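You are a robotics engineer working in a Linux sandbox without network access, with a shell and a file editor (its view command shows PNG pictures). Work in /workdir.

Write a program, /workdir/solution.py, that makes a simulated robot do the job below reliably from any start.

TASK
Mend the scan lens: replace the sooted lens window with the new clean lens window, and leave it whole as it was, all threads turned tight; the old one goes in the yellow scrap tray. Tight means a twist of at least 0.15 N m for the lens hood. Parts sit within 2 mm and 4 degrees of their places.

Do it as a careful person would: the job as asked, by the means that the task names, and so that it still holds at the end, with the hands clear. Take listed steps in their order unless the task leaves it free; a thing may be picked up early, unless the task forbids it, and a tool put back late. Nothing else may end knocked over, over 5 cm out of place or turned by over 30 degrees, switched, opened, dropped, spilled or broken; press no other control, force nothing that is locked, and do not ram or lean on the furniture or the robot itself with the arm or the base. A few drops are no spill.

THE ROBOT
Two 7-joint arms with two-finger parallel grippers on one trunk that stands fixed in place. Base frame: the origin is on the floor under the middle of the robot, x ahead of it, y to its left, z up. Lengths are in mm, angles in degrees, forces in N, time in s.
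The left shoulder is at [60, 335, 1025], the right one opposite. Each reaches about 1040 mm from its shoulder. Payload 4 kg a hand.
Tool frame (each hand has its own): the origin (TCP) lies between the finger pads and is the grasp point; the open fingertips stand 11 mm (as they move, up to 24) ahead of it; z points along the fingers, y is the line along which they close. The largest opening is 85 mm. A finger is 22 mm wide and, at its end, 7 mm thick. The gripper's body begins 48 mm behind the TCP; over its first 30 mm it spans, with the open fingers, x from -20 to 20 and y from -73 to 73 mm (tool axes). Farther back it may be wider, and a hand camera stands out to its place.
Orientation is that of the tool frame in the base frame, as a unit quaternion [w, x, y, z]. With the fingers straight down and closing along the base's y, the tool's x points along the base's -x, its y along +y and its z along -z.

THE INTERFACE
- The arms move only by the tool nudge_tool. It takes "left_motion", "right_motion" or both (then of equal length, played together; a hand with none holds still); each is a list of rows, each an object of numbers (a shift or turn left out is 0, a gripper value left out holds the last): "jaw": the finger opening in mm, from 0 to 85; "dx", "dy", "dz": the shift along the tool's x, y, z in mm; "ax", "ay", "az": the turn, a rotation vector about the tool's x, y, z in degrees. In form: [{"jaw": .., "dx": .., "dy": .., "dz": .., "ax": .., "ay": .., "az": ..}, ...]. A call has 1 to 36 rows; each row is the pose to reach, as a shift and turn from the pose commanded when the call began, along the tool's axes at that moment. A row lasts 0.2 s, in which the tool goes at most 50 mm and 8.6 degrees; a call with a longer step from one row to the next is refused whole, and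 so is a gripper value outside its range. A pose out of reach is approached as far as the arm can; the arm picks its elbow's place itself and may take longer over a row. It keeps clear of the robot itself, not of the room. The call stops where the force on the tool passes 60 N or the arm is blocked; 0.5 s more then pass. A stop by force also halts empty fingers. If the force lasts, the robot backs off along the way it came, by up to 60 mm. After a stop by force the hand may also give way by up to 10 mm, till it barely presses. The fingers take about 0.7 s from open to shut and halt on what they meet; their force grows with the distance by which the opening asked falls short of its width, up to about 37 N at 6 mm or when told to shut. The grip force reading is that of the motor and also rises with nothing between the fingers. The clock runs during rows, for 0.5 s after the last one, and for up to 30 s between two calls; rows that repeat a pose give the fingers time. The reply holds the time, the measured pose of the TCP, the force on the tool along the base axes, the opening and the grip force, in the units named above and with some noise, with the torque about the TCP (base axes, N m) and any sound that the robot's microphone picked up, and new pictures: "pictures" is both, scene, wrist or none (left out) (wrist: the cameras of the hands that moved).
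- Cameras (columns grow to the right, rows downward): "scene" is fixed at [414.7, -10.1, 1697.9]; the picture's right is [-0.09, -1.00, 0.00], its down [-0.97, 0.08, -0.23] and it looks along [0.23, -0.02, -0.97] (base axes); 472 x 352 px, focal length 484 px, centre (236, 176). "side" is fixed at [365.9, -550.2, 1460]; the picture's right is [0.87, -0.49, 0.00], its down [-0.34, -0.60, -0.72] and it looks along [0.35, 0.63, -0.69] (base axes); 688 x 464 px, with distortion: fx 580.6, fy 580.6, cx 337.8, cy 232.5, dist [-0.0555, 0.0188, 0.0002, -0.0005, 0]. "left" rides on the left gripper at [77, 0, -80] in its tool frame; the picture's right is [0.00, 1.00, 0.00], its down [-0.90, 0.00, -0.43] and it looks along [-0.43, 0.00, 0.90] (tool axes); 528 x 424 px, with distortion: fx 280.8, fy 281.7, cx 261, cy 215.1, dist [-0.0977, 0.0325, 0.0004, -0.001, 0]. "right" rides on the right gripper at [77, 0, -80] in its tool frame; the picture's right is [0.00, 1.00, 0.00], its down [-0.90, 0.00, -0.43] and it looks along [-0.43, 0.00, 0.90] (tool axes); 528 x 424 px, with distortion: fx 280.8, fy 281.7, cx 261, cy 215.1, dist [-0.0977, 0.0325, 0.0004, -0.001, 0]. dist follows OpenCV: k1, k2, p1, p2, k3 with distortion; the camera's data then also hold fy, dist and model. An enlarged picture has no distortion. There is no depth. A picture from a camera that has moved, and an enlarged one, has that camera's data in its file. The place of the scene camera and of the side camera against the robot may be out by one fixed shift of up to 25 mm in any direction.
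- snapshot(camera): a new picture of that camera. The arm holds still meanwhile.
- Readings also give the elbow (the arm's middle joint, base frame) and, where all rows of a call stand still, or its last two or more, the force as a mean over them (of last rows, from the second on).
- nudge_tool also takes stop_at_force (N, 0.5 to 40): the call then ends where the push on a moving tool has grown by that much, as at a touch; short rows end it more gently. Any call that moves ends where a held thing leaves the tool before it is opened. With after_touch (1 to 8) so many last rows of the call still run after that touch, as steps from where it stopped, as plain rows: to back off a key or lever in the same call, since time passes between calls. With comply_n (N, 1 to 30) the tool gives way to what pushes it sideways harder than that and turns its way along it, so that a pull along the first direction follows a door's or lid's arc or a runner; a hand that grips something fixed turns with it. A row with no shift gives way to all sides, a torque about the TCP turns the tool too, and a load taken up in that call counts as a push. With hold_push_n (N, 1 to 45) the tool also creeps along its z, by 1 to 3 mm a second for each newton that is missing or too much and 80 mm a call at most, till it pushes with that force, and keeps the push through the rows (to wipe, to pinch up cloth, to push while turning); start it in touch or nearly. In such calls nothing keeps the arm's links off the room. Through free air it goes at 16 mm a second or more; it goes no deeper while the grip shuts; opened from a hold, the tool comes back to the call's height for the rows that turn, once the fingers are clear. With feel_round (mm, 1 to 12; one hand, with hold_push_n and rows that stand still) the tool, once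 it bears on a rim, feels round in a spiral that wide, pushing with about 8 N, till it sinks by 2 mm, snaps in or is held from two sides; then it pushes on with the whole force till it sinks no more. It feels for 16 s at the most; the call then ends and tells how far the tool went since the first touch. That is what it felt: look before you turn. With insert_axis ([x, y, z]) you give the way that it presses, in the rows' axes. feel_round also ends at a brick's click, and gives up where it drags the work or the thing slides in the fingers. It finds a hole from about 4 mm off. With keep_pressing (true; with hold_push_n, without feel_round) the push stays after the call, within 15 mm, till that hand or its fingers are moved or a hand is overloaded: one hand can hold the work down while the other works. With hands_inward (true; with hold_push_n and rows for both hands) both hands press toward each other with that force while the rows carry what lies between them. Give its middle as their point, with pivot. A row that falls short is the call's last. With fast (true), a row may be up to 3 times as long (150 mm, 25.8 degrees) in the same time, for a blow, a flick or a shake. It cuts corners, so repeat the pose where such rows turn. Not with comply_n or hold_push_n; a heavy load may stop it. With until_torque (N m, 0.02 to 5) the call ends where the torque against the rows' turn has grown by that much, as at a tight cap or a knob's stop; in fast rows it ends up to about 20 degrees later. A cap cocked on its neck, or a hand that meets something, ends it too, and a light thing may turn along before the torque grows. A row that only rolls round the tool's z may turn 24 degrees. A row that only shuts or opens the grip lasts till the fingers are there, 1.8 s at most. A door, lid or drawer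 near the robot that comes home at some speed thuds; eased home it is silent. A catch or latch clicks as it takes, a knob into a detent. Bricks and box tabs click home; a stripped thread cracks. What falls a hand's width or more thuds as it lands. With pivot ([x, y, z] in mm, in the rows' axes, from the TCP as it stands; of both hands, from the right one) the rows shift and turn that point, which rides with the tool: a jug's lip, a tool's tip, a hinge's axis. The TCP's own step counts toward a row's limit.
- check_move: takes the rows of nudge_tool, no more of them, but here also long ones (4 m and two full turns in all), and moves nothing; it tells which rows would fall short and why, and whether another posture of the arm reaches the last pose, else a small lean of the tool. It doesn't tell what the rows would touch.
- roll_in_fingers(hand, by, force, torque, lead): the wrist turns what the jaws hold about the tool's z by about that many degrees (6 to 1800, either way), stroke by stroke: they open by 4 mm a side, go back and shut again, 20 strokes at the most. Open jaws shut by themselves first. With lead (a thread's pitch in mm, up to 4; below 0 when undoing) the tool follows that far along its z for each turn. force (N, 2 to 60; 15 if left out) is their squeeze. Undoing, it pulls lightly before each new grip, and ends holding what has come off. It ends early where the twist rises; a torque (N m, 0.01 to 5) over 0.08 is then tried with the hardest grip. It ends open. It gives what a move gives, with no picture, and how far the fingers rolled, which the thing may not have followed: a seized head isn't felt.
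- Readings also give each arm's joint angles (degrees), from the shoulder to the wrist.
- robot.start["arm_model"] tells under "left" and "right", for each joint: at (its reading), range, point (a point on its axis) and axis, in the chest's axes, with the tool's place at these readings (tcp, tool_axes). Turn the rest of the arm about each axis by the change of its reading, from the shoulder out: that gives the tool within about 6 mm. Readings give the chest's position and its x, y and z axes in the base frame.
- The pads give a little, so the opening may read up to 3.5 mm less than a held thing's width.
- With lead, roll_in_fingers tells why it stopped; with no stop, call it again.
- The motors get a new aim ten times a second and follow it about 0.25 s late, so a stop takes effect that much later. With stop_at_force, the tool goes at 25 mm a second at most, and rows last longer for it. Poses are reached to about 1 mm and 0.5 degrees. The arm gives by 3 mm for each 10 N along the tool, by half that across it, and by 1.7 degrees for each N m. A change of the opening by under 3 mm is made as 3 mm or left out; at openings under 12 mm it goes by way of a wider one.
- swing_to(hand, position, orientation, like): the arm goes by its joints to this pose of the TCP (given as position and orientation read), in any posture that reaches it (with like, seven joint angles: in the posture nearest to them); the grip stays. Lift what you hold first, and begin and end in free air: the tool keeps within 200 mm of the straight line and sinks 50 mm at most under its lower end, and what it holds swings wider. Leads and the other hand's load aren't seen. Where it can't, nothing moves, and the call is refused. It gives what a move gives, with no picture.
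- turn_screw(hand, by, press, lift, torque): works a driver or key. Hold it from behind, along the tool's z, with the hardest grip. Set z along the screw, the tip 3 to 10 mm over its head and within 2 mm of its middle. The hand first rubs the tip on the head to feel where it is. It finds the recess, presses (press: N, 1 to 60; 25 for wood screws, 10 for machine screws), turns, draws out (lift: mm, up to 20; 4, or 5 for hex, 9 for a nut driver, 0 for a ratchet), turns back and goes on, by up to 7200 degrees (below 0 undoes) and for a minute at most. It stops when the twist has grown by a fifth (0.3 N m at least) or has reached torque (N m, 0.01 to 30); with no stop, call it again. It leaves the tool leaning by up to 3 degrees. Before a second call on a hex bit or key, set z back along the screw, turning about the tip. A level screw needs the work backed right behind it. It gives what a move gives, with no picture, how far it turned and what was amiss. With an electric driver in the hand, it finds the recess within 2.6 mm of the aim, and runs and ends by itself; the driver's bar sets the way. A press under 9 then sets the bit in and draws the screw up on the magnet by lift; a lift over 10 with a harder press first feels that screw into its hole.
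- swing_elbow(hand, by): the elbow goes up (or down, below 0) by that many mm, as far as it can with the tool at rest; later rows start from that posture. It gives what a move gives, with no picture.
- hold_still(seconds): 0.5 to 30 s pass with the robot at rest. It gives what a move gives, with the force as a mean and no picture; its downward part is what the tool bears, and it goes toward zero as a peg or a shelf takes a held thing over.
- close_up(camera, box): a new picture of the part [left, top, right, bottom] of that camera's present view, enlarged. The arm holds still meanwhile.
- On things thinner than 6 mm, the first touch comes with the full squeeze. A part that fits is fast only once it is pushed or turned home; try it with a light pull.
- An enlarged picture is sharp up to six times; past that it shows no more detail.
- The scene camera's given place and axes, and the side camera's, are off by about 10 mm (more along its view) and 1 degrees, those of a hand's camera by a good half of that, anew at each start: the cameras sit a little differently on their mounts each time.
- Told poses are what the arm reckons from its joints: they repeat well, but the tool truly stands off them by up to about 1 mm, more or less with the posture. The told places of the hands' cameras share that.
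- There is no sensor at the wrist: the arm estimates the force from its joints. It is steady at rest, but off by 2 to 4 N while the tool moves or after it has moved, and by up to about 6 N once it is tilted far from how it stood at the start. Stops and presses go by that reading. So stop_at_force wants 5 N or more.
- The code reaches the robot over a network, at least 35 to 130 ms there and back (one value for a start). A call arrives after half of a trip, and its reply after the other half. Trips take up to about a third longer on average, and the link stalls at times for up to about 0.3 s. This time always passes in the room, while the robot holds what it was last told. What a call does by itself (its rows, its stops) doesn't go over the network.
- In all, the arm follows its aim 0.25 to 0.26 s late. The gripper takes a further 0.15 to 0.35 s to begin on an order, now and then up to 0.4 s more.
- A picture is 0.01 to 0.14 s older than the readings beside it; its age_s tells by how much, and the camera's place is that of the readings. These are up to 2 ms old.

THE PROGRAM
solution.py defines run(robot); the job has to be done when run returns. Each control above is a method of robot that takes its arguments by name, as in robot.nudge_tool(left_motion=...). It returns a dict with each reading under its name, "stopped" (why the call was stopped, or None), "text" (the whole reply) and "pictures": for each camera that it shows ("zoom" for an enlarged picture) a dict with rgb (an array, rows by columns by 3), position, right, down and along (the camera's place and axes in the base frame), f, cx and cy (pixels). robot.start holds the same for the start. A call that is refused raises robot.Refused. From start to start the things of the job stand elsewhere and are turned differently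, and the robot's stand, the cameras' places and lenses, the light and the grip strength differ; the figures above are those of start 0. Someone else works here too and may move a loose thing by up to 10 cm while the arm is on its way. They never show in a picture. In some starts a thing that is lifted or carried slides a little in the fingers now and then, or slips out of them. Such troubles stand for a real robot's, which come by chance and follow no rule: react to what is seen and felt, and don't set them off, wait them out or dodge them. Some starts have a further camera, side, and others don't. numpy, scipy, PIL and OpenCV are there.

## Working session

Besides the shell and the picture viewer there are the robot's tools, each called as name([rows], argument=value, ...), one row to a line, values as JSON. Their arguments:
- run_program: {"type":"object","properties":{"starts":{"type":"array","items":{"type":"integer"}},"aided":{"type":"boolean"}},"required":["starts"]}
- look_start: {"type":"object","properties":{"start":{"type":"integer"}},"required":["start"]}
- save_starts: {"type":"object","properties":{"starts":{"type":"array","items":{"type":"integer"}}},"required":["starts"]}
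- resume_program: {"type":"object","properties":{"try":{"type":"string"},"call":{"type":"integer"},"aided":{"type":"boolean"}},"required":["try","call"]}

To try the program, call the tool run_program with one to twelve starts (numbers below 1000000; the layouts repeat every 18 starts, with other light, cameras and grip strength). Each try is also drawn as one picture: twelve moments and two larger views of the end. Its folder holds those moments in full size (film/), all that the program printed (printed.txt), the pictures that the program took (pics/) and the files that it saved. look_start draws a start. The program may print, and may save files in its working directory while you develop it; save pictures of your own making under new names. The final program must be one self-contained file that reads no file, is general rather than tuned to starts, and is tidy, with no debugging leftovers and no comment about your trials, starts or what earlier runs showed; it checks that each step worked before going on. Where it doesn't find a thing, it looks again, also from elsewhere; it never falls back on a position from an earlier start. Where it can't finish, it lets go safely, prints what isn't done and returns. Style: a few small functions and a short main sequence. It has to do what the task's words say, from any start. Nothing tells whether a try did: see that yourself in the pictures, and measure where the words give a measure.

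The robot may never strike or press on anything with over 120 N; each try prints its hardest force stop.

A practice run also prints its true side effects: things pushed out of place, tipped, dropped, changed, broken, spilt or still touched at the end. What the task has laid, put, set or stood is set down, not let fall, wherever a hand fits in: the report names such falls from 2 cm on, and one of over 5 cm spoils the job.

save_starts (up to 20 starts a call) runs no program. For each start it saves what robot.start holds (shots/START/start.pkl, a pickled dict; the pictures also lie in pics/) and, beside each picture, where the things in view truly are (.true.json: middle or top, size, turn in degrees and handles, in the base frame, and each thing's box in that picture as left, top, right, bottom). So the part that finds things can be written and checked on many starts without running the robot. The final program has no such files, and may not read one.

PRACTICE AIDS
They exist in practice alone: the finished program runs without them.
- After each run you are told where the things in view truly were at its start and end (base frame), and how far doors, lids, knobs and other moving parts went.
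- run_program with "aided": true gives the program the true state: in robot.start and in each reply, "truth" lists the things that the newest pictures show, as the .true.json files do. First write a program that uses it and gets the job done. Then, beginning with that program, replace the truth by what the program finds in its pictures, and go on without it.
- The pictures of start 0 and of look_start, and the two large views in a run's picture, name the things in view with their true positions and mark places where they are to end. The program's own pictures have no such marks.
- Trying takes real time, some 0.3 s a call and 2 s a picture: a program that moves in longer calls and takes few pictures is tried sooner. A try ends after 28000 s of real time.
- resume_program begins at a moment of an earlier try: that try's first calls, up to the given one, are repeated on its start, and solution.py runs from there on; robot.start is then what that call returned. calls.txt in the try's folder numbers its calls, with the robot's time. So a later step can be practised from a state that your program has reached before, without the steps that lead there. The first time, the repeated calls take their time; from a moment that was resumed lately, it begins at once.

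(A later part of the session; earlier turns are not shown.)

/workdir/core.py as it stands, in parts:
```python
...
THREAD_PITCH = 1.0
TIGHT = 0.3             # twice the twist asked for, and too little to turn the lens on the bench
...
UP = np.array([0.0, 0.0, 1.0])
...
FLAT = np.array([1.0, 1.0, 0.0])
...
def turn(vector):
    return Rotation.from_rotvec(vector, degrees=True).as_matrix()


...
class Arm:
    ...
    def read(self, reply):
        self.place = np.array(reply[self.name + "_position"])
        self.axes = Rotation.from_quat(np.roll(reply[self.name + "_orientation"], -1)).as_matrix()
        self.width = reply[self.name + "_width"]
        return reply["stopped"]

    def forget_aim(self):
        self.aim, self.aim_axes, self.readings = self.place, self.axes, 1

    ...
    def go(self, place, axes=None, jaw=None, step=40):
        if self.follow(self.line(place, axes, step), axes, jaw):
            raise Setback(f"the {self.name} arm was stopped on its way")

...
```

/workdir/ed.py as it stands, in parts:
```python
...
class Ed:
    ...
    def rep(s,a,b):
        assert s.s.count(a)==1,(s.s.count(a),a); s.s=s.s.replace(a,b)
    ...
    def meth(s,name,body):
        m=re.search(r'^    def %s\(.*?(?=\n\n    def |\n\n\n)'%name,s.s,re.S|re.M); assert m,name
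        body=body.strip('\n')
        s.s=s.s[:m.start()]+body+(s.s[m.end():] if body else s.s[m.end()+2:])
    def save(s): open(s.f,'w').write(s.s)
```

```bash
cd /workdir && cat core.py && cat debug.py && cat ed.py
```

```text
"""Replace the sooted window of a scan lens with the clean one.

All parts are round, so each is found by fitting its circular edges in a hand camera's
picture. The hand cameras are first calibrated on the lens. Units: mm, degrees, N, N m.
"""
from collections import namedtuple

import cv2
import numpy as np
from scipy.optimize import least_squares
from scipy.spatial.transform import Rotation

# circles: (radius, height) of the edges that show; seat: height of the part's foot over the
# bench when it rests on the lens; grip: height of the TCP over its foot when it is held.
Part = namedtuple("Part", "name radius height circles seat grip")
LENS = Part("scan lens", 60, 61, ((59.1, 15), (34, 15), (34, 37)), 0, 0)
WHOLE = Part("scan lens", 60, 79, LENS.circles + ((27, 79.3), (16.6, 79.3)), 0, 0)
HOOD = Part("lens hood", 27, 26, ((27, 26.3), (16.6, 26.3)), 56, 27)
COLLAR = Part("window collar", 22, 14, ((22, 13.6), (14, 13.6)), 61, 25.5)
OLD = Part("sooted window", 18, 15, ((17.8, 15), (14.5, 15)), 56, 30.5)
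NEW = OLD._replace(name="clean window")
TRAY = Part("scrap tray", 75, 26, (), 0, 0)

HOOD_HOME = 53          # foot of the hood over the bench when it is screwed down
THREAD_PITCH = 1.0
TIGHT = 0.3             # twice the twist asked for, and too little to turn the lens on the bench
BOARD, TRAY_FLOOR = 6, 4
HAND_LENGTH = 310       # from the wrist to the TCP
REACH = 712             # level distance from the shoulder up to which an upright hand works well
LOOKOUTS = ((560, 160), (500, 290), (630, 140))
HIGH = 1060
UP = np.array([0.0, 0.0, 1.0])
AXIS_ENDS = np.outer((15, 79), UP)
FLAT = np.array([1.0, 1.0, 0.0])
FINGERS_DOWN = np.diag([-1.0, 1.0, -1.0])


class Setback(Exception):
    """A step did not work."""


def turn(vector):
    return Rotation.from_rotvec(vector, degrees=True).as_matrix()


def turn_vector(matrix):
    return Rotation.from_matrix(matrix).as_rotvec(degrees=True)


def apart(a, b):
    return np.linalg.norm((a - b)[..., :2], axis=-1)


# ---------------------------------------------------------------- pictures

class View:
    """A picture with its camera, corrected by `mount` (shift and turn in the camera's axes)."""

    def __init__(self, picture, mount):
        self.picture = picture
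        self.rgb = cv2.GaussianBlur(picture["rgb"].astype(np.float32), (0, 0), 1.0)
        self.remount(mount)

    def remount(self, mount):
        axes = np.column_stack([self.picture[k] for k in ("right", "down", "along")])
        self.eye = self.picture["position"] + axes @ mount[:3]
        self.axes = axes @ turn(mount[3:])
        return self

    def project(self, points):
        return to_pixels(self.picture, (points - self.eye) @ self.axes)

    def colours(self, pixels):
        pixels = pixels.astype(np.float32)
        return cv2.remap(self.rgb, pixels[..., 0], pixels[..., 1], cv2.INTER_LINEAR,
                         borderValue=(np.nan,) * 3)

    def plan(self, points):
        """The colours at a grid of points; black outside the picture."""
        return np.nan_to_num(self.colours(self.project(points)))


def to_pixels(camera, points):
    k1, k2, p1, p2, _ = camera.get("dist", np.zeros(5))
    q = np.clip(points[..., :2] / np.maximum(points[..., 2:], 1), -3, 3)
    r2 = (q * q).sum(-1, keepdims=True)
    skew = np.array([p2, p1])
    q = q * (1 + k1 * r2 + k2 * r2 * r2 + 2 * (q @ skew)[..., None]) + skew * r2
    focal = camera["f"], camera.get("fy", camera["f"])
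    return q * focal + (camera["cx"] - 0.5, camera["cy"] - 0.5)


def grid(middle, span, cell):
    steps = np.arange(-int(span / cell), int(span / cell) + 1) * cell
    x, y = np.meshgrid(steps, steps)
    return middle + np.dstack([x, y, 0 * x])


def ring(count):
    angles = np.arange(count) * 2 * np.pi / count
    return np.column_stack([np.cos(angles), np.sin(angles), 0 * angles])


def ring_scores(view, part, feet, cell):
    """For each place of the grid, how well the picture's edges run along the part's circles."""
    total = 0
    for height in {h for _, h in part.circles}:
        plan = cv2.GaussianBlur(np.sqrt(view.plan(feet + height * UP)), (0, 0), 0.7 / cell)
        slope = cv2.Sobel(plan, -1, 1, 0) + 1j * cv2.Sobel(plan, -1, 0, 1)
        field = (slope * slope).sum(2)
        field /= np.abs(field) + 10
        for radius in (r for r, h in part.circles if h == height):
            spot = grid(np.zeros(3), radius + 3, cell) @ (1, 1j, 0)
            band = np.exp(-((np.abs(spot) - radius) / max(cell * 0.7, 0.7)) ** 2)
            kernel = band * np.exp(2j * np.angle(spot)) / band.sum()
            total = total + cv2.filter2D(field.real, -1, kernel.real)
            total = total + cv2.filter2D(field.imag, -1, kernel.imag)
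    return total / len(part.circles)


def candidates(view, part, near, span, count=1):
    """The likeliest (score, foot) of the part on the level of `near`, within `span` of it."""
    cell = np.clip((span + part.radius) / 100, 0.5, 2.0)
    feet = grid(near, span + part.radius + 5, cell)
    scores = ring_scores(view, part, feet, cell) * (apart(feet, near) <= span)
    found = []
    for _ in range(count):
        best = np.unravel_index(scores.argmax(), scores.shape)
        found.append((float(scores[best]), feet[best]))
        scores[apart(feet, feet[best]) < part.radius] = -1
    return found


def outline(part, eye, covers=()):
    """Points on the part's circles that `eye` sees past the part and the discs in `covers`."""
    points = np.vstack([ring(120) * r + h * UP for r, h in part.circles])
    for radius, middle in [(r, h * UP) for r, h in part.circles] + list(covers):
        share = (middle[2] - points[:, 2:]) / (eye[2] - points[:, 2:])
        hidden = (share[:, 0] > 0) & (apart(points + share * (eye - points), middle) < radius)
        points = points[~hidden]
    return points


def nearest_edges(view, points, foot, tilt, width):
    """The points that have an edge within `width` pixels, those edges' pixels and normals."""
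    pixels = view.project(foot + points @ tilt.T)
    along = view.project(foot + (points + 0.01 * np.cross(UP, points)) @ tilt.T) - pixels
    normals = along[:, ::-1] * (1, -1) / np.linalg.norm(along, axis=1, keepdims=True)
    steps = np.arange(-width - 1.5, width + 1.6, 0.5)
    profile = view.colours(pixels[:, None] + steps[:, None] * normals[:, None])
    slope = np.nan_to_num(np.linalg.norm(profile[:, 4:] - profile[:, :-4], axis=2))
    steps = steps[2:-2]
    peak = np.clip((slope * np.exp(-0.5 * (steps / width) ** 2)).argmax(1), 1, len(steps) - 2)
    before, top, after = (slope[np.arange(len(peak)), peak + k] for k in (-1, 0, 1))
    shift = steps[peak] + 0.25 * (before - after) / np.minimum(before - 2 * top + after, -1e-6)
    sharp = (top >= before) & (top >= after) & (top > 8)
    return points[sharp], (pixels + shift[:, None] * normals)[sharp], normals[sharp]


def misfit(view, edges, foot, tilt=np.eye(3)):
    points, pixels, normals = edges
    return ((view.project(foot + points @ tilt.T) - pixels) * normals).sum(1)


Fit = namedtuple("Fit", "foot tilt quality")


def fit(view, part, foot, unknowns=2, covers=(), tilt=(0, 0)):
    """Fit the first `unknowns` of x, y, z and two tilts; quality is the share of edge seen."""
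    pose = np.r_[foot, tilt[:2], 0.0]
    points = outline(part, view.eye - foot, [(r, middle - foot) for r, middle in covers])

    def errors(values):
        trial = np.r_[values, pose[unknowns:]]
        return misfit(view, edges, trial[:3], turn(trial[3:]))

    for width in (10, 6, 4, 2.5, 2.5):
        edges = nearest_edges(view, points, pose[:3], turn(pose[3:]), width)
        if len(edges[0]) < 20:
            return Fit(pose[:3], pose[3:], 0.0)
        result = least_squares(errors, pose[:unknowns], loss="cauchy", f_scale=width / 4)
        pose[:unknowns] = result.x
    return Fit(pose[:3], pose[3:], (np.abs(result.fun) < 1.2).sum() / len(points))


def locate(view, part, foot, span, depth):
    """Search for the part within `span` across and `depth` in height, then fit its foot."""
    sight = foot + part.height * UP - view.eye
    levels = np.linspace(-depth, depth, 2 * int(depth / 5) + 1) if depth >= 5 else [0]
    found = [candidates(view, part, foot + sight * z / sight[2], span)[0] for z in levels]
    return fit(view, part, max(found, key=lambda c: c[0])[1], 3)


def fit_mount(sights):
    """The camera's mounting error and the lens's foot that agree best with all the sights.

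    A sight is a view and, in its camera's axes, the two points of the lens's axis at AXIS_ENDS.
    """
    def errors(x):
        misses = [(x[6:] + AXIS_ENDS - view.remount(x[:6]).eye) @ view.axes - ends
                  for view, ends in sights]
        return np.r_[np.ravel(np.divide(misses, (0.25, 0.25, 0.6))), x[:3] / 8, x[3:6] / 0.6]

    view, ends = sights[0]
    result = least_squares(errors, np.r_[np.zeros(6), view.eye + view.axes @ ends[0]],
                           loss="soft_l1")
    return result.x[:6], result.x[6:], np.abs(result.fun).mean()


def is_yellow(rgb):
    red, green, blue = np.moveaxis(rgb, -1, 0)
    return (red > 70) & (green > 0.62 * red) & (green < red) & (blue < 0.42 * green)


def looks_clean(view, glass):
    """Whether the glass at that place is evenly teal, not dark in its middle."""
    red, green, _ = np.median(view.plan(grid(glass, 5, 1)), axis=(0, 1))
    return green > 1.1 * red and green > 90


def tray_in(view, near):
    """The foot of the yellow patch of the tray's size that is nearest to `near`, or None."""
    rim = grid(near + TRAY.height * UP, 450, 2)
    mask = cv2.morphologyEx(is_yellow(view.plan(rim)).astype(np.uint8), cv2.MORPH_CLOSE,
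                            np.ones((5, 5), np.uint8))
    feet = []
    for contour in cv2.findContours(mask, cv2.RETR_EXTERNAL, cv2.CHAIN_APPROX_NONE)[0]:
        (column, row), sides, _ = cv2.minAreaRect(contour)
        if 92 < 2 * min(sides) < 128 and 122 < 2 * max(sides) < 158:
            feet.append(rim[round(row), round(column)] - TRAY.height * UP)
    return min(feet, key=lambda foot: apart(foot, near), default=None)


def room_on(surface, seeds):
    """For each place of a 2 mm grid, the distance to the edge of the surface with the seeds."""
    _, labels = cv2.connectedComponents(surface.astype(np.uint8), connectivity=4)
    joined = np.isin(labels, labels[seeds & surface])
    return 2 * cv2.distanceTransform(joined.astype(np.uint8), cv2.DIST_L2, 5)


def free_room(view, places, lens, window):
    """The free room round each place: on the bare bench, and on the board with the window."""
    plan = cv2.GaussianBlur(view.plan(places), (0, 0), 0.7)
    around = (np.abs(apart(places, lens) - 85) < 15) & (plan.min(2) > 100)
    if not around.any():
        return np.zeros((2, *around.shape))
    shade = plan / np.median(plan[around], axis=0)
    light = shade.mean(2)
    rough = cv2.morphologyEx(light, cv2.MORPH_GRADIENT, np.ones((3, 3), np.uint8))
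    rough = cv2.morphologyEx(rough, cv2.MORPH_CLOSE, np.ones((5, 5), np.uint8))
    bench = (light > 0.7) & (np.ptp(shade, axis=2) < 0.1) & (rough < 0.045)
    board = (light > 0.4) & (np.abs(shade[..., 2] - 0.66 * shade[..., 0]) < 0.13 * shade[..., 0])
    return room_on(bench, around), room_on(board, apart(places, window) < 35)


# ---------------------------------------------------------------- arms

class Arm:
    """One arm, moved in base coordinates. It keeps track of the pose last commanded."""

    def __init__(self, robot, name):
        self.robot, self.name = robot, name
        self.side = 1 if name == "left" else -1
        joint = robot.start["arm_model"][name]["point"][1]
        self.shoulder = np.add(robot.start["chest position"], joint)
        self.read(robot.start)
        self.forget_aim()
        self.camera = robot.start["pictures"][name]
        self.mount, self.bench = np.zeros(6), None
        view = View(self.camera, self.mount)
        self.camera_place = (view.eye - self.place) @ self.axes
        self.camera_axes = self.axes.T @ view.axes

    def read(self, reply):
        self.place = np.array(reply[self.name + "_position"])
        self.axes = Rotation.from_quat(np.roll(reply[self.name + "_orientation"], -1)).as_matrix()
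        self.width = reply[self.name + "_width"]
        return reply["stopped"]

    def forget_aim(self):
        self.aim, self.aim_axes, self.readings = self.place, self.axes, 1

    def follow(self, places, axes=None, jaw=None, **options):
        """Go through the places, turning evenly to `axes`. Tells why it stopped, if it did."""
        axes = self.aim_axes if axes is None else axes
        spin = turn_vector(self.aim_axes.T @ axes)
        rows = []
        for i, place in enumerate(places, 1):
            values = np.r_[(place - self.aim) @ self.aim_axes, spin * i / len(places)]
            rows.append(dict(zip(("dx", "dy", "dz", "ax", "ay", "az"), values.tolist())))
        if jaw is not None:
            rows[0]["jaw"] = float(jaw)
        stopped = self.read(self.robot.nudge_tool(**{self.name + "_motion": rows}, **options))
        way = places[-1] - self.aim
        if stopped:
            way = way * ((self.place - self.aim) @ way) / max(way @ way, 1e-6)
        self.aim, self.aim_axes = self.aim + way, axes
        # The measured pose scatters about the commanded one, so their mean difference is drift.
        miss, twist = self.place - self.aim, turn_vector(self.axes @ axes.T)
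        if np.linalg.norm(miss) > 6 or np.linalg.norm(twist) > 2.5:
            self.forget_aim()
        elif not options and np.linalg.norm(way) > 3:
            self.readings = min(self.readings + 1, 8)
            self.aim = self.aim + miss / self.readings
            self.aim_axes = turn(twist / self.readings) @ axes
        return stopped

    def line(self, place, axes, step):
        angle = 0 if axes is None else np.linalg.norm(turn_vector(self.aim_axes.T @ axes))
        count = int(max(np.linalg.norm(place - self.aim) / step, angle / 8)) + 1
        return np.linspace(self.aim, place, min(count, 36) + 1)[1:]

    def go(self, place, axes=None, jaw=None, step=40):
        if self.follow(self.line(place, axes, step), axes, jaw):
            raise Setback(f"the {self.name} arm was stopped on its way")

    def feel(self, place, force, step=2.0):
        """Go slowly to the place; True if the hand met something before."""
        return bool(self.follow(self.line(place, None, step), stop_at_force=force))

    def jaws(self, opening):
        self.follow([self.aim], jaw=opening)

    def holds(self, part):
        return abs(self.width - 2 * part.radius) < 4

    def roll(self, angle, torque):
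        stopped = self.read(self.robot.roll_in_fingers(
            hand=self.name, by=angle, force=25, torque=torque,
            lead=float(np.copysign(THREAD_PITCH, angle))))
        self.forget_aim()
        return stopped or ""

    def distance(self, place):
        return apart(place, self.shoulder)

    def facing(self, place, swivel=50, lean=0):
< truncated lines 339-464 >
...ll):
    """Calibrate both cameras and find the lens, the tray and the clean window."""
    foot = None
    for arm in cell.arms:
        for _ in range(3):
            foot = calibrate(cell, arm, find_lens(cell) if foot is None else foot)
            if foot is not None:
                break
        else:
            raise Setback(f"the {arm.name} camera could not be calibrated")
    for part, height in ((HOOD, HOOD_HOME), (COLLAR, COLLAR.seat), (OLD, OLD.seat)):
        cell.at[part] = cell.at[LENS] + height * UP
    find_tray(cell)
    find_part(cell, NEW)
    places = grid(cell.at[LENS], 330, 2)
    bench, board = np.max([free_room(arm.snapshot(), places + arm.bench * UP, cell.at[LENS],
                                     cell.at[NEW]) for arm in cell.arms], axis=0)
    places[board > bench] += BOARD * UP
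    cell.places, cell.room = places, np.maximum(bench, board)


def free_place(cell, part, arms):
    """A bare place on the bench near the lens that these arms reach."""
    room = np.minimum(cell.room, 55)
    for other, place in cell.at.items():
        if other != part:
            room = np.minimum(room, apart(cell.places, place) - other.radius - 10)
    for arm in arms:
        room = room * (arm.distance(cell.places) < REACH - 10)
    score = room - 0.08 * apart(cell.places, cell.at[LENS])
    best = np.unravel_index(score.argmax(), score.shape)
    if room[best] < part.radius + 5:
        raise Setback(f"there is no room to put down the {part.name}")
    return cell.places[best]


# ---------------------------------------------------------------- handling

def travel(cell, arm, place, axes, below=45, jaw=None):
    """Go to the place low over the bench, with what is `below` the TCP clearing the lens."""
    def lowest(points):
        clear = np.clip(WHOLE.height + 4 - 1.2 * (apart(points, cell.at[LENS]) - 80), 36, 83)
        return arm.bench + clear + below

    if arm.aim[2] < lowest(arm.aim) - 2:
        arm.go(arm.aim * FLAT + lowest(arm.aim) * UP, step=10)
    above = place * FLAT + max(place[2], lowest(place)) * UP
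    path = arm.line(above, axes, 25)
    path[:, 2] = np.maximum(path[:, 2], lowest(path))
    if arm.follow(path, axes, jaw) or np.linalg.norm(arm.place - above) > 6:
        raise Setback(f"the {arm.name} arm did not get to its place")


def grip_axes(cell, arm, part, place):
    """Upright tool axes at which the open fingers keep farthest from the other things."""
    def room(swivel):
        finger = arm.facing(place, swivel)[:, 1] * (part.radius + 20)
        gaps = [apart(place + side * finger, p) - other.radius for other, p in cell.at.items()
                for side in (1, -1) if other != part and apart(p, place) > 20]
        return min(gaps + [30]) - 0.02 * swivel

    return arm.facing(place, max(range(50, 141, 15), key=room))


def on_lens(cell, part):
    return apart(cell.at[part], cell.at[LENS]) < 25 and cell.at[part][2] > 40


def measure(cell, arm, part):
    """Measure the part's foot in a close-up from above it; False if it is not there."""
    foot = cell.at[part] + arm.bench * UP
    view = arm.close_up(foot + part.height * UP, part.radius + 22)
    found = fit(view, part, candidates(view, part, foot, 18)[0][1], 3)
    if found.quality < 0.5:
        return False
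    levels = [cell.at[part][2]] if on_lens(cell, part) else [0, BOARD]
    level = arm.bench + min(levels, key=lambda z: abs(arm.bench + z - found.foot[2]))
    if abs(level - found.foot[2]) < 3.5:
        sight = found.foot + part.height * UP - view.eye
        found = fit(view, part, found.foot + sight * (level - found.foot[2]) / sight[2])
    cell.at[part] = found.foot - arm.bench * UP
    return True


def grasp(cell, arm, part):
    """Close the hand round the part. Gives the part's foot in the tool's axes."""
    cell.clear_for(arm)
    for _ in range(4):
        place = cell.at[part] + (arm.bench + part.grip) * UP
        axes = grip_axes(cell, arm, part, place)
        travel(cell, arm, place + 35 * UP, axes, jaw=2 * part.radius + 20)
        if measure(cell, arm, part):
            break
        if not spot_part(cell, arm, arm.snapshot(), part, 140):
            find_part(cell, part)
            cell.clear_for(arm)
    else:
        raise Setback(f"the {part.name} could not be made out from close by")
    foot = cell.at[part] + arm.bench * UP
    arm.go(foot + (part.height + 27) * UP, axes, step=15)
    arm.feel(foot + part.grip * UP, 10, step=5)
    if arm.place[2] > foot[2] + part.grip + 2.5:
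        raise Setback(f"the fingers did not get round the {part.name}")
    arm.jaws(2 * part.radius - 14)
    if not arm.holds(part):
        raise Setback(f"the fingers missed the {part.name}")
    return (foot - arm.place) @ arm.axes * (1, 0, 1)


def held_part(arm, part, held):
    """Measure how the part sits in the fingers now: its foot in the tool's axes, and its tilt."""
    if not arm.holds(part):
        raise Setback(f"the {part.name} slipped out of the fingers")
    foot = arm.place + arm.axes @ held
    view = arm.close_up(foot + part.height * UP, part.radius + 16)
    found = fit(view, part, candidates(view, part, foot, 12)[0][1], 5)
    return (found.foot - arm.place) @ arm.axes, found


def let_go(arm, part):
    arm.jaws(2 * part.radius + 14)
    arm.go(arm.aim - 35 * arm.aim_axes[:, 2], step=12)


def set_down(cell, arm, part, held, place, axes):
    """Lower the part until it stands at the place, and let go."""
    rest = place + arm.bench * UP - axes @ held
    travel(cell, arm, rest, axes, held[2])
    held, _ = held_part(arm, part, held)
    rest = place + arm.bench * UP - axes @ held
    arm.go(rest + 12 * UP, step=10)
    arm.feel(rest - 4 * UP, 7)
    if arm.place[2] > rest[2] + 9:
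        raise Setback(f"something is in the way of the {part.name}")
    cell.at[part] = place
    let_go(arm, part)


def see_lens(cell, arm, covers=()):
    """Measure the lens's foot anew; what sits on the lens has moved with it."""
    foot = cell.at[LENS] + arm.bench * UP
    view = arm.close_up(foot + 20 * UP, 75)
    found = fit(view, LENS, candidates(view, LENS, foot, 15)[0][1],
                covers=[(28, foot + z * UP) for z in (50, 62, 75)] + list(covers))
    if found.quality < 0.4:
        raise Setback("the scan lens is not where it was")
    shift = (found.foot - foot) * FLAT
    for part in [p for p in cell.at if p == LENS or on_lens(cell, p)]:
        cell.at[part] = cell.at[part] + shift
    return found.foot


def insert(cell, arm, part, held):
    """Line the held part up with the lens and lower it onto its seat."""
    axes = arm.facing(cell.at[LENS])
    entry = {NEW: LENS.height, COLLAR: NEW.seat + NEW.height, HOOD: COLLAR.seat + COLLAR.height}
    for attempt in range(4):
        seat = cell.at[LENS] + (arm.bench + part.seat) * UP
        travel(cell, arm, seat - axes @ held, axes, held[2])
        held, found = held_part(arm, part, held)
        covers = [(part.radius + 2, found.foot + z * UP) for z in (0, part.height)]
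        rest = see_lens(cell, arm, covers) + part.seat * UP - axes @ held
        arm.go(rest + (entry[part] - part.seat + 3) * UP, step=5)
        arm.feel(rest - 2 * UP, 10)
        if arm.place[2] < rest[2] + 1.8:
            cell.at[part] = cell.at[LENS] + part.seat * UP
            return
    raise Setback(f"the {part.name} did not go onto its seat")


def park(cell, arm, part, held, arms):
    place = free_place(cell, part, arms)
    set_down(cell, arm, part, held, place, grip_axes(cell, arm, part, place))


def take_for(cell, part, goal):
    """Get the part into a hand that reaches the goal, by way of the bench if need be."""
    arm = cell.nearest(cell.at[part], goal)
    first, last = cell.nearest(cell.at[part]), cell.nearest(goal)
    if first is not last and max(arm.distance(cell.at[part]), arm.distance(goal)) > REACH:
        if last.distance(cell.at[part]) > REACH:
            park(cell, first, part, grasp(cell, first, part), cell.arms)
        arm = last
    return arm, grasp(cell, arm, part)


# ---------------------------------------------------------------- the job

def remove_hood(cell):
    arm = cell.nearest(cell.at[LENS])
    held = grasp(cell, arm, HOOD)
    if "come off" not in arm.roll(-1800, 0.5):
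        raise Setback("the lens hood did not come off")
    park(cell, arm, HOOD, held, [arm])


def remove_collar(cell):
    arm = cell.nearest(cell.at[LENS])
    park(cell, arm, COLLAR, grasp(cell, arm, COLLAR), [arm])


def scrap_old_window(cell):
    arm, held = take_for(cell, OLD, cell.at[TRAY])
    place = cell.at[TRAY] + TRAY_FLOOR * UP
    set_down(cell, arm, OLD, held, place, arm.facing(place, lean=arm.lean_for(place)))
    measure(cell, arm, OLD)
    arm.snapshot()


def mount(cell, part):
    arm, held = take_for(cell, part, cell.at[LENS])
    insert(cell, arm, part, held)
    if part == HOOD:
        if "torque asked" not in arm.roll(1500, TIGHT):
            raise Setback("the lens hood did not get tight")
        cell.at[HOOD] = cell.at[LENS] + HOOD_HOME * UP
    let_go(arm, part)
    see_lens(cell, arm)
    if not measure(cell, arm, part) or apart(cell.at[part], cell.at[LENS]) > 2:
        raise Setback(f"the {part.name} does not sit in its place")


def run(robot):
    cell = Cell(robot)
    try:
        survey(cell)
        remove_hood(cell)
        remove_collar(cell)
        scrap_old_window(cell)
        for part in (NEW, COLLAR, HOOD):
            mount(cell, part)
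    except Setback as trouble:
        print("Not done:", trouble)
    for arm in cell.arms:
        arm.rise()


# ======== practice-only wrapper
import pickle as _pk, time as _time, traceback as _tb
np.set_printoptions(suppress=True, precision=2, linewidth=200)
_log = open('log.txt', 'w'); _S = dict(n=0, t=0, truth={}, pics=[], fits=[], quiet=0, stack=[])
def _say(*a): print(f"[{_S['n']} {_S['t']:.0f}s]", *a, file=_log, flush=True)
_NAMES = {'scan lens':'scan lens','lens hood':'lens hood','window collar':'window collar','sooted window':'sooted lens window','clean window':'clean lens window','scrap tray':'yellow scrap tray','board':'lens parts board'}
class _Robot:
    def __init__(s, r): s.r = r; s.start = r.start; s.Refused = r.Refused; s.note(r.start); s.last = r.start
    def note(s, rep):
        for t in rep.get('truth', []):
            if t['name'] in _NAMES.values():
                o = _S['truth'].get(t['name'])
                if o is None or np.abs(np.subtract(o['centre'], t['centre'])).max() > 1.5 or abs(o['tilt']-t['tilt']) > 1:
                    _say('      TRUE', t['name'], t['centre'], 'tilt', t['tilt'], 'yaw', t['yaw'])
                _S['truth'][t['name']] = t
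    def __getattr__(s, name):
        def call(**k):
            try: rep = getattr(s.r, name)(**k)
            except Exception as e:
                _say('REFUSED', name, e); raise
            _S['n'] += 1; _S['t'] = rep.get('clock', _S['t'])
            if 'clock' in rep: s.last = rep
            h = k.get('hand') or ('left' if 'left_motion' in k else 'right' if 'right_motion' in k else None)
            if h and h+'_position' in rep:
                ex = [l[:150] for l in rep['text'].split('\n') if not l.startswith(('left_','right_','chest','clock','left joints','right joints'))]
                R = Rotation.from_quat(np.roll(rep[h+'_orientation'], -1)).as_matrix()
                _say('    .', name[:5], h[0], {a: b for a, b in k.items() if not a.endswith('motion') and a != 'hand'} or '', rep[h+'_position'], 'z', np.degrees(R[:2, 2]).round(1), 'w', rep[h+'_width'], 'F', rep[h+'_contact_force'], 'j', rep[h+'_joint angles'][3], rep[h+'_joint angles'][6], *ex)
            for c, p in rep.get('pictures', {}).items():
                cam = k.get('camera', c)
                p['id'] = _S['n']
                q = {a: b for a, b in p.items() if a != 'rgb'}
                q.update(png=cv2.imencode('.png', p['rgb'])[1], cam=cam, stack=list(_S['stack']), tp=s.last.get(cam+'_position'), tq=s.last.get(cam+'_orientation'), truth=rep.get('truth'))
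                _S['pics'].append(q)
            s.note(rep)
            return rep
        return call
def _short(a):
    if isinstance(a, Part): return a.name + ('+' if a is WHOLE else '')
    if isinstance(a, Arm): return a.name
    if isinstance(a, View): return f"pic{a.picture.get('id')}"
    if isinstance(a, Cell): return ''
    if isinstance(a, np.ndarray): return str(a) if a.size < 8 else ''
    if isinstance(a, (tuple, list)): return '(' + ' '.join(map(_short, a)) + ')'
    if isinstance(a, (float, np.floating)): return f'{a:.2f}'
    return str(a)
def _wrap(name, enter=False, hush=False):
    if name not in globals(): return
    f = globals()[name]
    def g(*a, **k):
        txt = name + ' ' + ' '.join(map(_short, a[:4] if name == 'fit' else a))
        if enter: _say(txt)
        _S['quiet'] += hush; _S['stack'].append(name)
        try: r = f(*a, **k)
        except Setback as e:
            if not getattr(e, 'told', 0): _say('SETBACK in', name, ':', e); e.told = 1
            raise
        finally: _S['quiet'] -= hush; _S['stack'].pop()
        if not _S['quiet'] and (r is not None or not enter):
            more = ''
            if name == 'fit':
                t = _S['truth'].get(_NAMES.get(a[1].name))
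                if t: more = f"err {r.foot - np.r_[t['centre'][:2], t['foot_top_z'][0]]}"
                _S['fits'].append(dict(pic=a[0].picture.get('id'), eye=a[0].eye, axes=a[0].axes, part=_short(a[1]), args=a[2:], kw=k, res=tuple(r), stack=list(_S['stack'])))
            _say('  ', name if enter else txt, '->', _short(r), more)
        return r
    globals()[name] = g
for _n in 'survey calibrate find_lens find_tray find_part grasp set_down insert park remove_hood remove_collar scrap_old_window mount relocate take_for turn_over fit_window fit_collar fit_hood inspect'.split(): _wrap(_n, True)
for _n in 'fit candidates tray_in looks_clean measure held_part free_place see_lens spot_part seated'.split(): _wrap(_n)
_wrap('fit_mount', hush=True)
_run = run
def run(robot):
    t0 = _time.time()
    try: _run(_Robot(robot))
    except Exception: _say(_tb.format_exc()); raise
    finally:
        _say('END real', round(_time.time()-t0))
        _pk.dump(dict(pics=_S['pics'], fits=_S['fits']), open('data.pkl', 'wb'))
import re
class Ed:
    def __init__(s,f='core.py'): s.f=f; s.s=open(f).read()
    def rep(s,a,b):
        assert s.s.count(a)==1,(s.s.count(a),a); s.s=s.s.replace(a,b)
    def fn(s,name,body):
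        m=re.search(r'^def %s\(.*?(?=\n\n\n|\Z)'%name,s.s,re.S|re.M); assert m,name
        body=body.strip('\n')
        s.s=s.s[:m.start()]+body+(s.s[m.end():] if body else s.s[m.end()+3:])
        if not s.s.endswith('\n'): s.s+='\n'
    def meth(s,name,body):
        m=re.search(r'^    def %s\(.*?(?=\n\n    def |\n\n\n)'%name,s.s,re.S|re.M); assert m,name
        body=body.strip('\n')
        s.s=s.s[:m.start()]+body+(s.s[m.end():] if body else s.s[m.end()+2:])
    def save(s): open(s.f,'w').write(s.s)
```

```bash
cd /workdir && ls runs | tail -20 && tail -30 runs/009_start0/log.txt | cut -c1-600 && tail -5 runs/009_start0/calls.txt | cut -c1-400
```

```text
005_start0
006_start1
006_start10
006_start14
006_start16
007_start13
007_start17
007_start2
008_start13
008_start17
008_start2
008_start3
009_start0
009_start1
009_start14
009_start16
009_start3
009_start4
009_start5
009_start7
[47 60s]    candidates pic47 clean window [ 997.4  -138.49  742.8 ] 10 -> ((0.53 [ 998.9  -138.49  742.8 ])) 
[47 60s]    fit pic47 clean window [ 998.9  -138.49  742.8 ] 3 -> ([ 985.7  -131.64  751.83] [0. 0. 0.] 0.24) err [366.7   98.36   5.83]
[47 60s]    looks_clean pic47 [ 985.7  -131.64  766.83] -> False 
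[49 61s]    candidates pic49 clean window [839.4  181.51 742.8 ] 10 -> ((0.35 [837.9  181.51 742.8 ])) 
[49 61s]    fit pic49 clean window [837.9  181.51 742.8 ] 3 -> ([835.24 181.92 745.34] [0. 0. 0.] 0.36) err [216.24 411.92  -0.66]
[49 61s]    looks_clean pic49 [835.24 181.92 760.34] -> False 
[49 61s]    spot_part  left pic41 clean window 400 -> False 
[50 61s]    candidates pic50 clean window [659.4   23.51 742.58] 400 4 -> ((0.79 [ 621.4  -230.49  742.58]) (0.74 [ 871.4  -292.49  742.58]) (0.64 [689.4   51.51 742.58]) (0.59 [ 943.4  -140.49  742.58])) 
[52 62s]    candidates pic52 clean window [ 621.4  -230.49  742.58] 10 -> ((0.81 [ 621.9  -230.99  742.58])) 
[52 62s]    fit pic52 clean window [ 621.9  -230.99  742.58] 3 -> ([ 621.62 -230.8   743.34] [0. 0. 0.] 0.75) err [ 2.62 -0.8  -2.66]
[52 62s]    looks_clean pic52 [ 621.62 -230.8   758.34] -> True 
[52 62s]    spot_part  right pic50 clean window 400 -> True 
[54 62s] remove_hood 
[54 62s] grasp  left lens hood
[55 64s]     . nudge r  [499.7, -290.4, 1059.3] z [0.2 0.3] w 85.3 F [0.5, -1.1, 0.8] j 80.6 125.7
[56 67s]     . nudge l  [659.7, 22.9, 868.0] z [-0.1  0.1] w 74.4 F [-1.0, -1.2, 2.1] j 39.6 123.8
[58 68s]    candidates pic58 lens hood [659.4   23.51 792.8 ] 18 -> ((0.80 [658.9   24.01 792.8 ])) 
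[58 68s]    fit pic58 lens hood [658.9   24.01 792.8 ] 3 -> ([658.08  24.04 793.41] [0. 0. 0.] 0.60) err [-0.92  0.04  0.41]
[58 68s]    fit pic58 lens hood [658.45  24.18 792.8 ] -> ([658.48  24.19 792.8 ] [0. 0. 0.] 0.50) err [-0.52  0.19 -0.2 ]
[58 68s]    measure  left lens hood -> True 
[59 69s]     . nudge l  [658.9, 25.0, 845.4] z [0. 0.] w 74.4 F [0.2, -0.6, 1.6] j 42.6 123.4
[60 71s]     . nudge l {'stop_at_force': 10} [658.6, 23.9, 819.9] z [-0.1 -0. ] w 74.4 F [0.4, -0.8, 0.6] j 44.3 122.9
[61 72s]     . nudge l  [658.8, 23.4, 820.0] z [-0.1 -0.1] w 54.1 F [0.8, -3.0, 0.0] j 44.4 123.0
[61 72s]    grasp -> [-0.07  0.   27.2 ] 
[62 136s]     . roll_ l {'by': -1800, 'force': 25, 'torque': 0.5, 'lead': -1.0} [658.1, 22.4, 821.6] z [0.6 1.1] w 66.8 F [0.4, -0.5, 1.0] j 45.7 -158.5 fingers rolled: -840.0 strokes: 5
[62 136s]       TRUE lens hood [659.0, 24.0, 808.0] tilt 0 yaw 27.0
[62 136s] SETBACK in remove_hood : the lens hood did not come off
[63 137s]     . nudge l  [658.0, 23.7, 859.8] z [0.6 1.1] w 66.8 F [-0.6, -2.6, 0.6] j 43.0 -159.2
[64 140s]     . nudge l  [499.5, 290.0, 1059.8] z [ 0.1 -0.3] w 66.8 F [-0.2, -1.3, 0.6] j 83.7 -173.0
[64 140s] END real 188
60 70.9 s nudge_tool
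61 72.5 s nudge_tool
62 136.0 s roll_in_fingers
63 136.9 s nudge_tool
64 139.5 s nudge_tool
```

```bash
cd /workdir && sed -n 335,468p core.py
```

```text
        return apart(place, self.shoulder)

    def facing(self, place, swivel=50, lean=0):
        """Tool axes for work at a place: leaning outward, the camera `swivel` off the near side."""
        out = place - self.shoulder
        heading = turn(UP * np.degrees(np.arctan2(out[1], out[0])))
        return heading @ turn([0, -lean, 0]) @ turn(UP * self.side * swivel) @ FINGERS_DOWN

    def lean_for(self, place, length=HAND_LENGTH):
        """The lean that brings a place out of upright reach well within reach."""
        return np.degrees(np.arcsin(np.clip((self.distance(place) - REACH + 15) / length, 0, 0.7)))

    def rise(self, x=500, y=290):
        """Go up out of the way, to where the camera overlooks the bench."""
        place = np.array([x, self.side * y, HIGH])
        if np.linalg.norm(place - self.place) > 10:
            if self.bench is not None and self.place[2] < self.bench + 110:
                self.go(self.aim * FLAT + (self.bench + 120) * UP, step=20)
            self.go(place, turn(UP * self.side * y / 12) @ FINGERS_DOWN)

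    def settle(self):
        self.read(self.robot.hold_still(seconds=0.5))

    def snapshot(self):
        return View(self.robot.snapshot(camera=self.name)["pictures"][self.name], self.mount)

    def close_up(self, place, radius):
        """An enlarged picture of what lies within `radius` of the place."""
        self.settle()
        point = ((place - self.place) @ self.axes - self.camera_place) @ self.camera_axes
        point = (point - self.mount[:3]) @ turn(self.mount[3:])
        size = np.array(self.camera["rgb"].shape[1::-1])
        half = np.clip(radius * self.camera["f"] / max(point[2], 1), 36, size[1] / 2)
        middle = np.clip(to_pixels(self.camera, point), half, size - half)
        box = np.r_[middle - half, middle + half].round().astype(int).tolist()
        return View(self.robot.close_up(camera=self.name, box=box)["pictures"]["zoom"], self.mount)


# ---------------------------------------------------------------- finding things

class Cell:
    """The two arms and where each thing's foot was last seen, its height counted from the bench."""

    def __init__(self, robot):
        self.arms = [Arm(robot, "left"), Arm(robot, "right")]
        self.at = {}

    def nearest(self, *places):
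        return min(self.arms, key=lambda arm: max(arm.distance(p) for p in places))

    def clear_for(self, arm):
        for other in self.arms:
            if other is not arm:
                other.rise()

    def overviews(self):
        """(arm, picture) from one lookout after the other."""
        for x, y in LOOKOUTS:
            for arm in sorted(self.arms, key=lambda a: a.place[2]):
                arm.rise(x, y)
            for arm in self.arms:
                yield arm, arm.snapshot()


def find_lens(cell):
    """The rough foot of the whole lens; its size in the picture gives the bench's height."""
    for arm, view in cell.overviews():
        middle = (arm.place + (80, 0, 0)) * FLAT
        found = [candidates(view, WHOLE, middle + z * UP, 320)[0] for z in range(660, 830, 15)]
        score, foot = max(found, key=lambda c: c[0])
        if score > 0.35:
            result = locate(arm.close_up(foot + 40 * UP, 85), WHOLE, foot, 15, 35)
            if result.quality > 0.5:
                return result.foot
    raise Setback("the scan lens was not found")


def calibrate(cell, arm, foot):
    """Look at the lens from several sides to learn how the hand's camera really sits."""
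    cell.clear_for(arm)
    sights, mount = [], arm.mount
    for lean, swivel, distance in ((20, 50, 190), (0, 50, 95), (0, 130, 95), (0, 210, 95),
                                   (22, 210, 100)):
        lean += arm.lean_for(foot, HAND_LENGTH + 40)
        axes = arm.facing(foot, swivel, lean)
        arm.go(foot + 45 * UP - distance * axes[:, 2], axes, jaw=85)
        view = arm.close_up(foot + 40 * UP, 75).remount(mount)
        found = fit(view, WHOLE, locate(view, WHOLE, foot, 30, 25).foot, 5)
        if found.quality < 0.4:
            return None
        sights.append((view, (found.foot + AXIS_ENDS @ turn(found.tilt).T - view.eye) @ view.axes))
        mount, foot, error = fit_mount(sights)
        if error > 2:
            return None
    arm.mount, arm.bench = mount, foot[2]
    cell.at[LENS] = foot * FLAT
    return foot


def find_tray(cell):
    for arm, view in cell.overviews():
        foot = tray_in(view, cell.at.get(TRAY, cell.at[LENS]) + arm.bench * UP)
        if foot is not None:
            cell.at[TRAY] = foot * FLAT
            return
    raise Setback("the scrap tray was not found")


def spot_part(cell, arm, view, part, span):
    """Look for a loose part in a wide picture, checking each likely place in a close-up."""
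    near = cell.at.get(part, cell.at[LENS]) * FLAT + (arm.bench + BOARD / 2) * UP
    others = [p for other, p in cell.at.items() if other not in (part, TRAY)]
    for score, foot in candidates(view, part, near, span, 4):
        if score > 0.3 and all(apart(foot, p) > 25 for p in others):
            close = arm.close_up(foot + part.height * UP, part.radius + 25)
            found = fit(close, part, candidates(close, part, foot, 10)[0][1], 3)
            clean = looks_clean(close, found.foot + part.height * UP)
            if found.quality > 0.55 and abs(found.foot[2] - near[2]) < 12 and clean == (part == NEW):
                cell.at[part] = found.foot - arm.bench * UP
                return True
    return False


def find_part(cell, part):
    if not any(spot_part(cell, arm, view, part, 400) for arm, view in cell.overviews()):
        raise Setback(f"the {part.name} was not found")


def survey(cell):
    """Calibrate both cameras and find the lens, the tray and the clean window."""
    foot = None
    for arm in cell.arms:
        for _ in range(3):
            foot = calibrate(cell, arm, find_lens(cell) if foot is None else foot)
```

```bash
cd /workdir && grep -h "roll_" runs/009_*/log.txt | cut -c1-300; grep -h "fit pic.*lens hood" runs/009_*/log.txt | cut -c1-200
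```

```text
[62 136s]     . roll_ l {'by': -1800, 'force': 25, 'torque': 0.5, 'lead': -1.0} [658.1, 22.4, 821.6] z [0.6 1.1] w 66.8 F [0.4, -0.5, 1.0] j 45.7 -158.5 fingers rolled: -840.0 strokes: 5
[64 149s]     . roll_ r {'by': -1800, 'force': 25, 'torque': 0.5, 'lead': -1.0} [661.1, -28.6, 821.3] z [0.7 0.2] w 66.8 F [0.3, 0.4, -0.5] j 45.3 165.7 fingers rolled: -770.0 strokes: 5
[62 148s]     . roll_ r {'by': -1800, 'force': 25, 'torque': 0.5, 'lead': -1.0} [612.1, -122.0, 821.3] z [0.8 0.5] w 66.6 F [1.3, -1.3, -0.3] j 71.7 159.8 fingers rolled: -780.0 strokes: 5
[62 145s]     . roll_ l {'by': -1800, 'force': 25, 'torque': 0.5, 'lead': -1.0} [738.7, 114.3, 823.3] z [ 0.2 -0.9] w 67.9 F [2.2, 0.0, 3.4] j 25.4 -155.7 fingers rolled: -830.0 strokes: 5
[62 147s]     . roll_ r {'by': -1800, 'force': 25, 'torque': 0.5, 'lead': -1.0} [618.5, -6.0, 820.6] z [ 0.8 -0.7] w 66.7 F [-0.2, -0.5, -1.2] j 54.3 160.1 fingers rolled: -770.0 strokes: 5
[62 135s]     . roll_ l {'by': -1800, 'force': 25, 'torque': 0.5, 'lead': -1.0} [654.9, 85.5, 821.1] z [0. 0.] w 67.2 F [0.2, -2.8, -2.1] j 56.6 -164.3 fingers rolled: -850.0 strokes: 5
[66 148s]     . roll_ r {'by': -1800, 'force': 25, 'torque': 0.5, 'lead': -1.0} [615.1, -12.1, 821.6] z [ 0.2 -1.2] w 66.9 F [0.8, 0.0, 0.7] j 54.9 161.0 fingers rolled: -770.0 strokes: 5
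[62 137s]     . roll_ l {'by': -1800, 'force': 25, 'torque': 0.5, 'lead': -1.0} [641.9, 40.7, 822.5] z [ 0.5 -0.3] w 67.2 F [0.9, -0.1, -1.4] j 55.0 -161.3 fingers rolled: -840.0 strokes: 5
[58 68s]    fit pic58 lens hood [658.9   24.01 792.8 ] 3 -> ([658.08  24.04 793.41] [0. 0. 0.] 0.60) err [-0.92  0.04  0.41]
[58 68s]    fit pic58 lens hood [658.45  24.18 792.8 ] -> ([658.48  24.19 792.8 ] [0. 0. 0.] 0.50) err [-0.52  0.19 -0.2 ]
[60 75s]    fit pic60 lens hood [660.11 -29.52 792.3 ] 3 -> ([660.01 -29.21 792.27] [0. 0. 0.] 0.68) err [ 0.01 -0.21 -0.73]
[60 75s]    fit pic60 lens hood [659.99 -29.2  792.3 ] -> ([659.99 -29.21 792.3 ] [0. 0. 0.] 0.69) err [-0.01 -0.21 -0.7 ]
[58 70s]    fit pic58 lens hood [ 611.72 -122.5   792.89] 3 -> ([ 611.27 -122.44  792.76] [0. 0. 0.] 0.62) err [-0.73 -0.44 -0.24]
[58 70s]    fit pic58 lens hood [ 611.21 -122.4   792.89] -> ([ 611.2  -122.38  792.89] [0. 0. 0.] 0.65) err [-0.8  -0.38 -0.11]
[58 76s]    fit pic58 lens hood [738.17 113.76 793.57] 3 -> ([738.14 113.66 793.73] [0. 0. 0.] 0.60) err [ 0.14 -0.34  0.73]
[58 76s]    fit pic58 lens hood [738.22 113.72 793.57] -> ([738.21 113.73 793.57] [0. 0. 0.] 0.60) err [ 0.21 -0.27  0.57]
[58 70s]    fit pic58 lens hood [618.92  -6.21 791.52] 3 -> ([618.55  -6.17 792.45] [0. 0. 0.] 0.50) err [-0.45 -0.17 -0.55]
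[58 70s]    fit pic58 lens hood [619.08  -6.35 791.52] -> ([618.48  -6.15 791.52] [0. 0. 0.] 0.53) err [-0.52 -0.15 -1.48]
[58 69s]    fit pic58 lens hood [655.53  84.44 791.91] 3 -> ([655.53  84.2  792.02] [0. 0. 0.] 0.60) err [ 0.53 -0.8  -0.98]
[58 69s]    fit pic58 lens hood [655.6   84.23 791.91] -> ([655.59  84.25 791.91] [0. 0. 0.] 0.62) err [ 0.59 -0.75 -1.09]
[62 72s]    fit pic62 lens hood [614.73 -11.91 792.18] 3 -> ([614.48 -11.98 792.32] [0. 0. 0.] 0.66) err [-0.52  0.02 -0.68]
[62 72s]    fit pic62 lens hood [614.56 -12.01 792.18] -> ([614.58 -12.03 792.18] [0. 0. 0.] 0.66) err [-0.42 -0.03 -0.82]
[58 71s]    fit pic58 lens hood [642.98  41.07 792.75] 3 -> ([642.68  41.18 792.99] [0. 0. 0.] 0.59) err [ 0.68  0.18 -0.01]
[58 71s]    fit pic58 lens hood [642.81  41.24 792.75] -> ([642.82  41.25 792.75] [0. 0. 0.] 0.60) err [ 0.82  0.25 -0.25]
```

```bash
cd /workdir && cat > p1.py <<'EOF'
from ed import Ed
e=Ed('core.py')
e.meth('roll','''
    def roll(self, sense, torque):
        """Screw what is held on (sense 1) or off (-1) until it stops; tells why it did."""
        axis = self.aim * FLAT
        for _ in range(4):
            stopped = self.read(self.robot.roll_in_fingers(
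                hand=self.name, by=1800 * sense, force=25, torque=torque,
                lead=THREAD_PITCH * sense))
            self.forget_aim()
            if stopped:
                return stopped
            self.go(axis + self.place * UP, upright(self.axes))
        return ""
''')
e.rep('''def apart(a, b):''','''def upright(axes):
    """The nearest tool axes with the fingers straight down."""
    return turn(np.degrees(np.cross(axes[:, 2], -UP))) @ axes


def apart(a, b):''')
e.rep('arm.roll(-1800, 0.5)','arm.roll(-1, 0.5)')
e.rep('arm.roll(1500, TIGHT)','arm.roll(1, TIGHT)')
e.save()
EOF
python3 p1.py && cat core.py debug.py > solution.py
```

```text
(no output)
```

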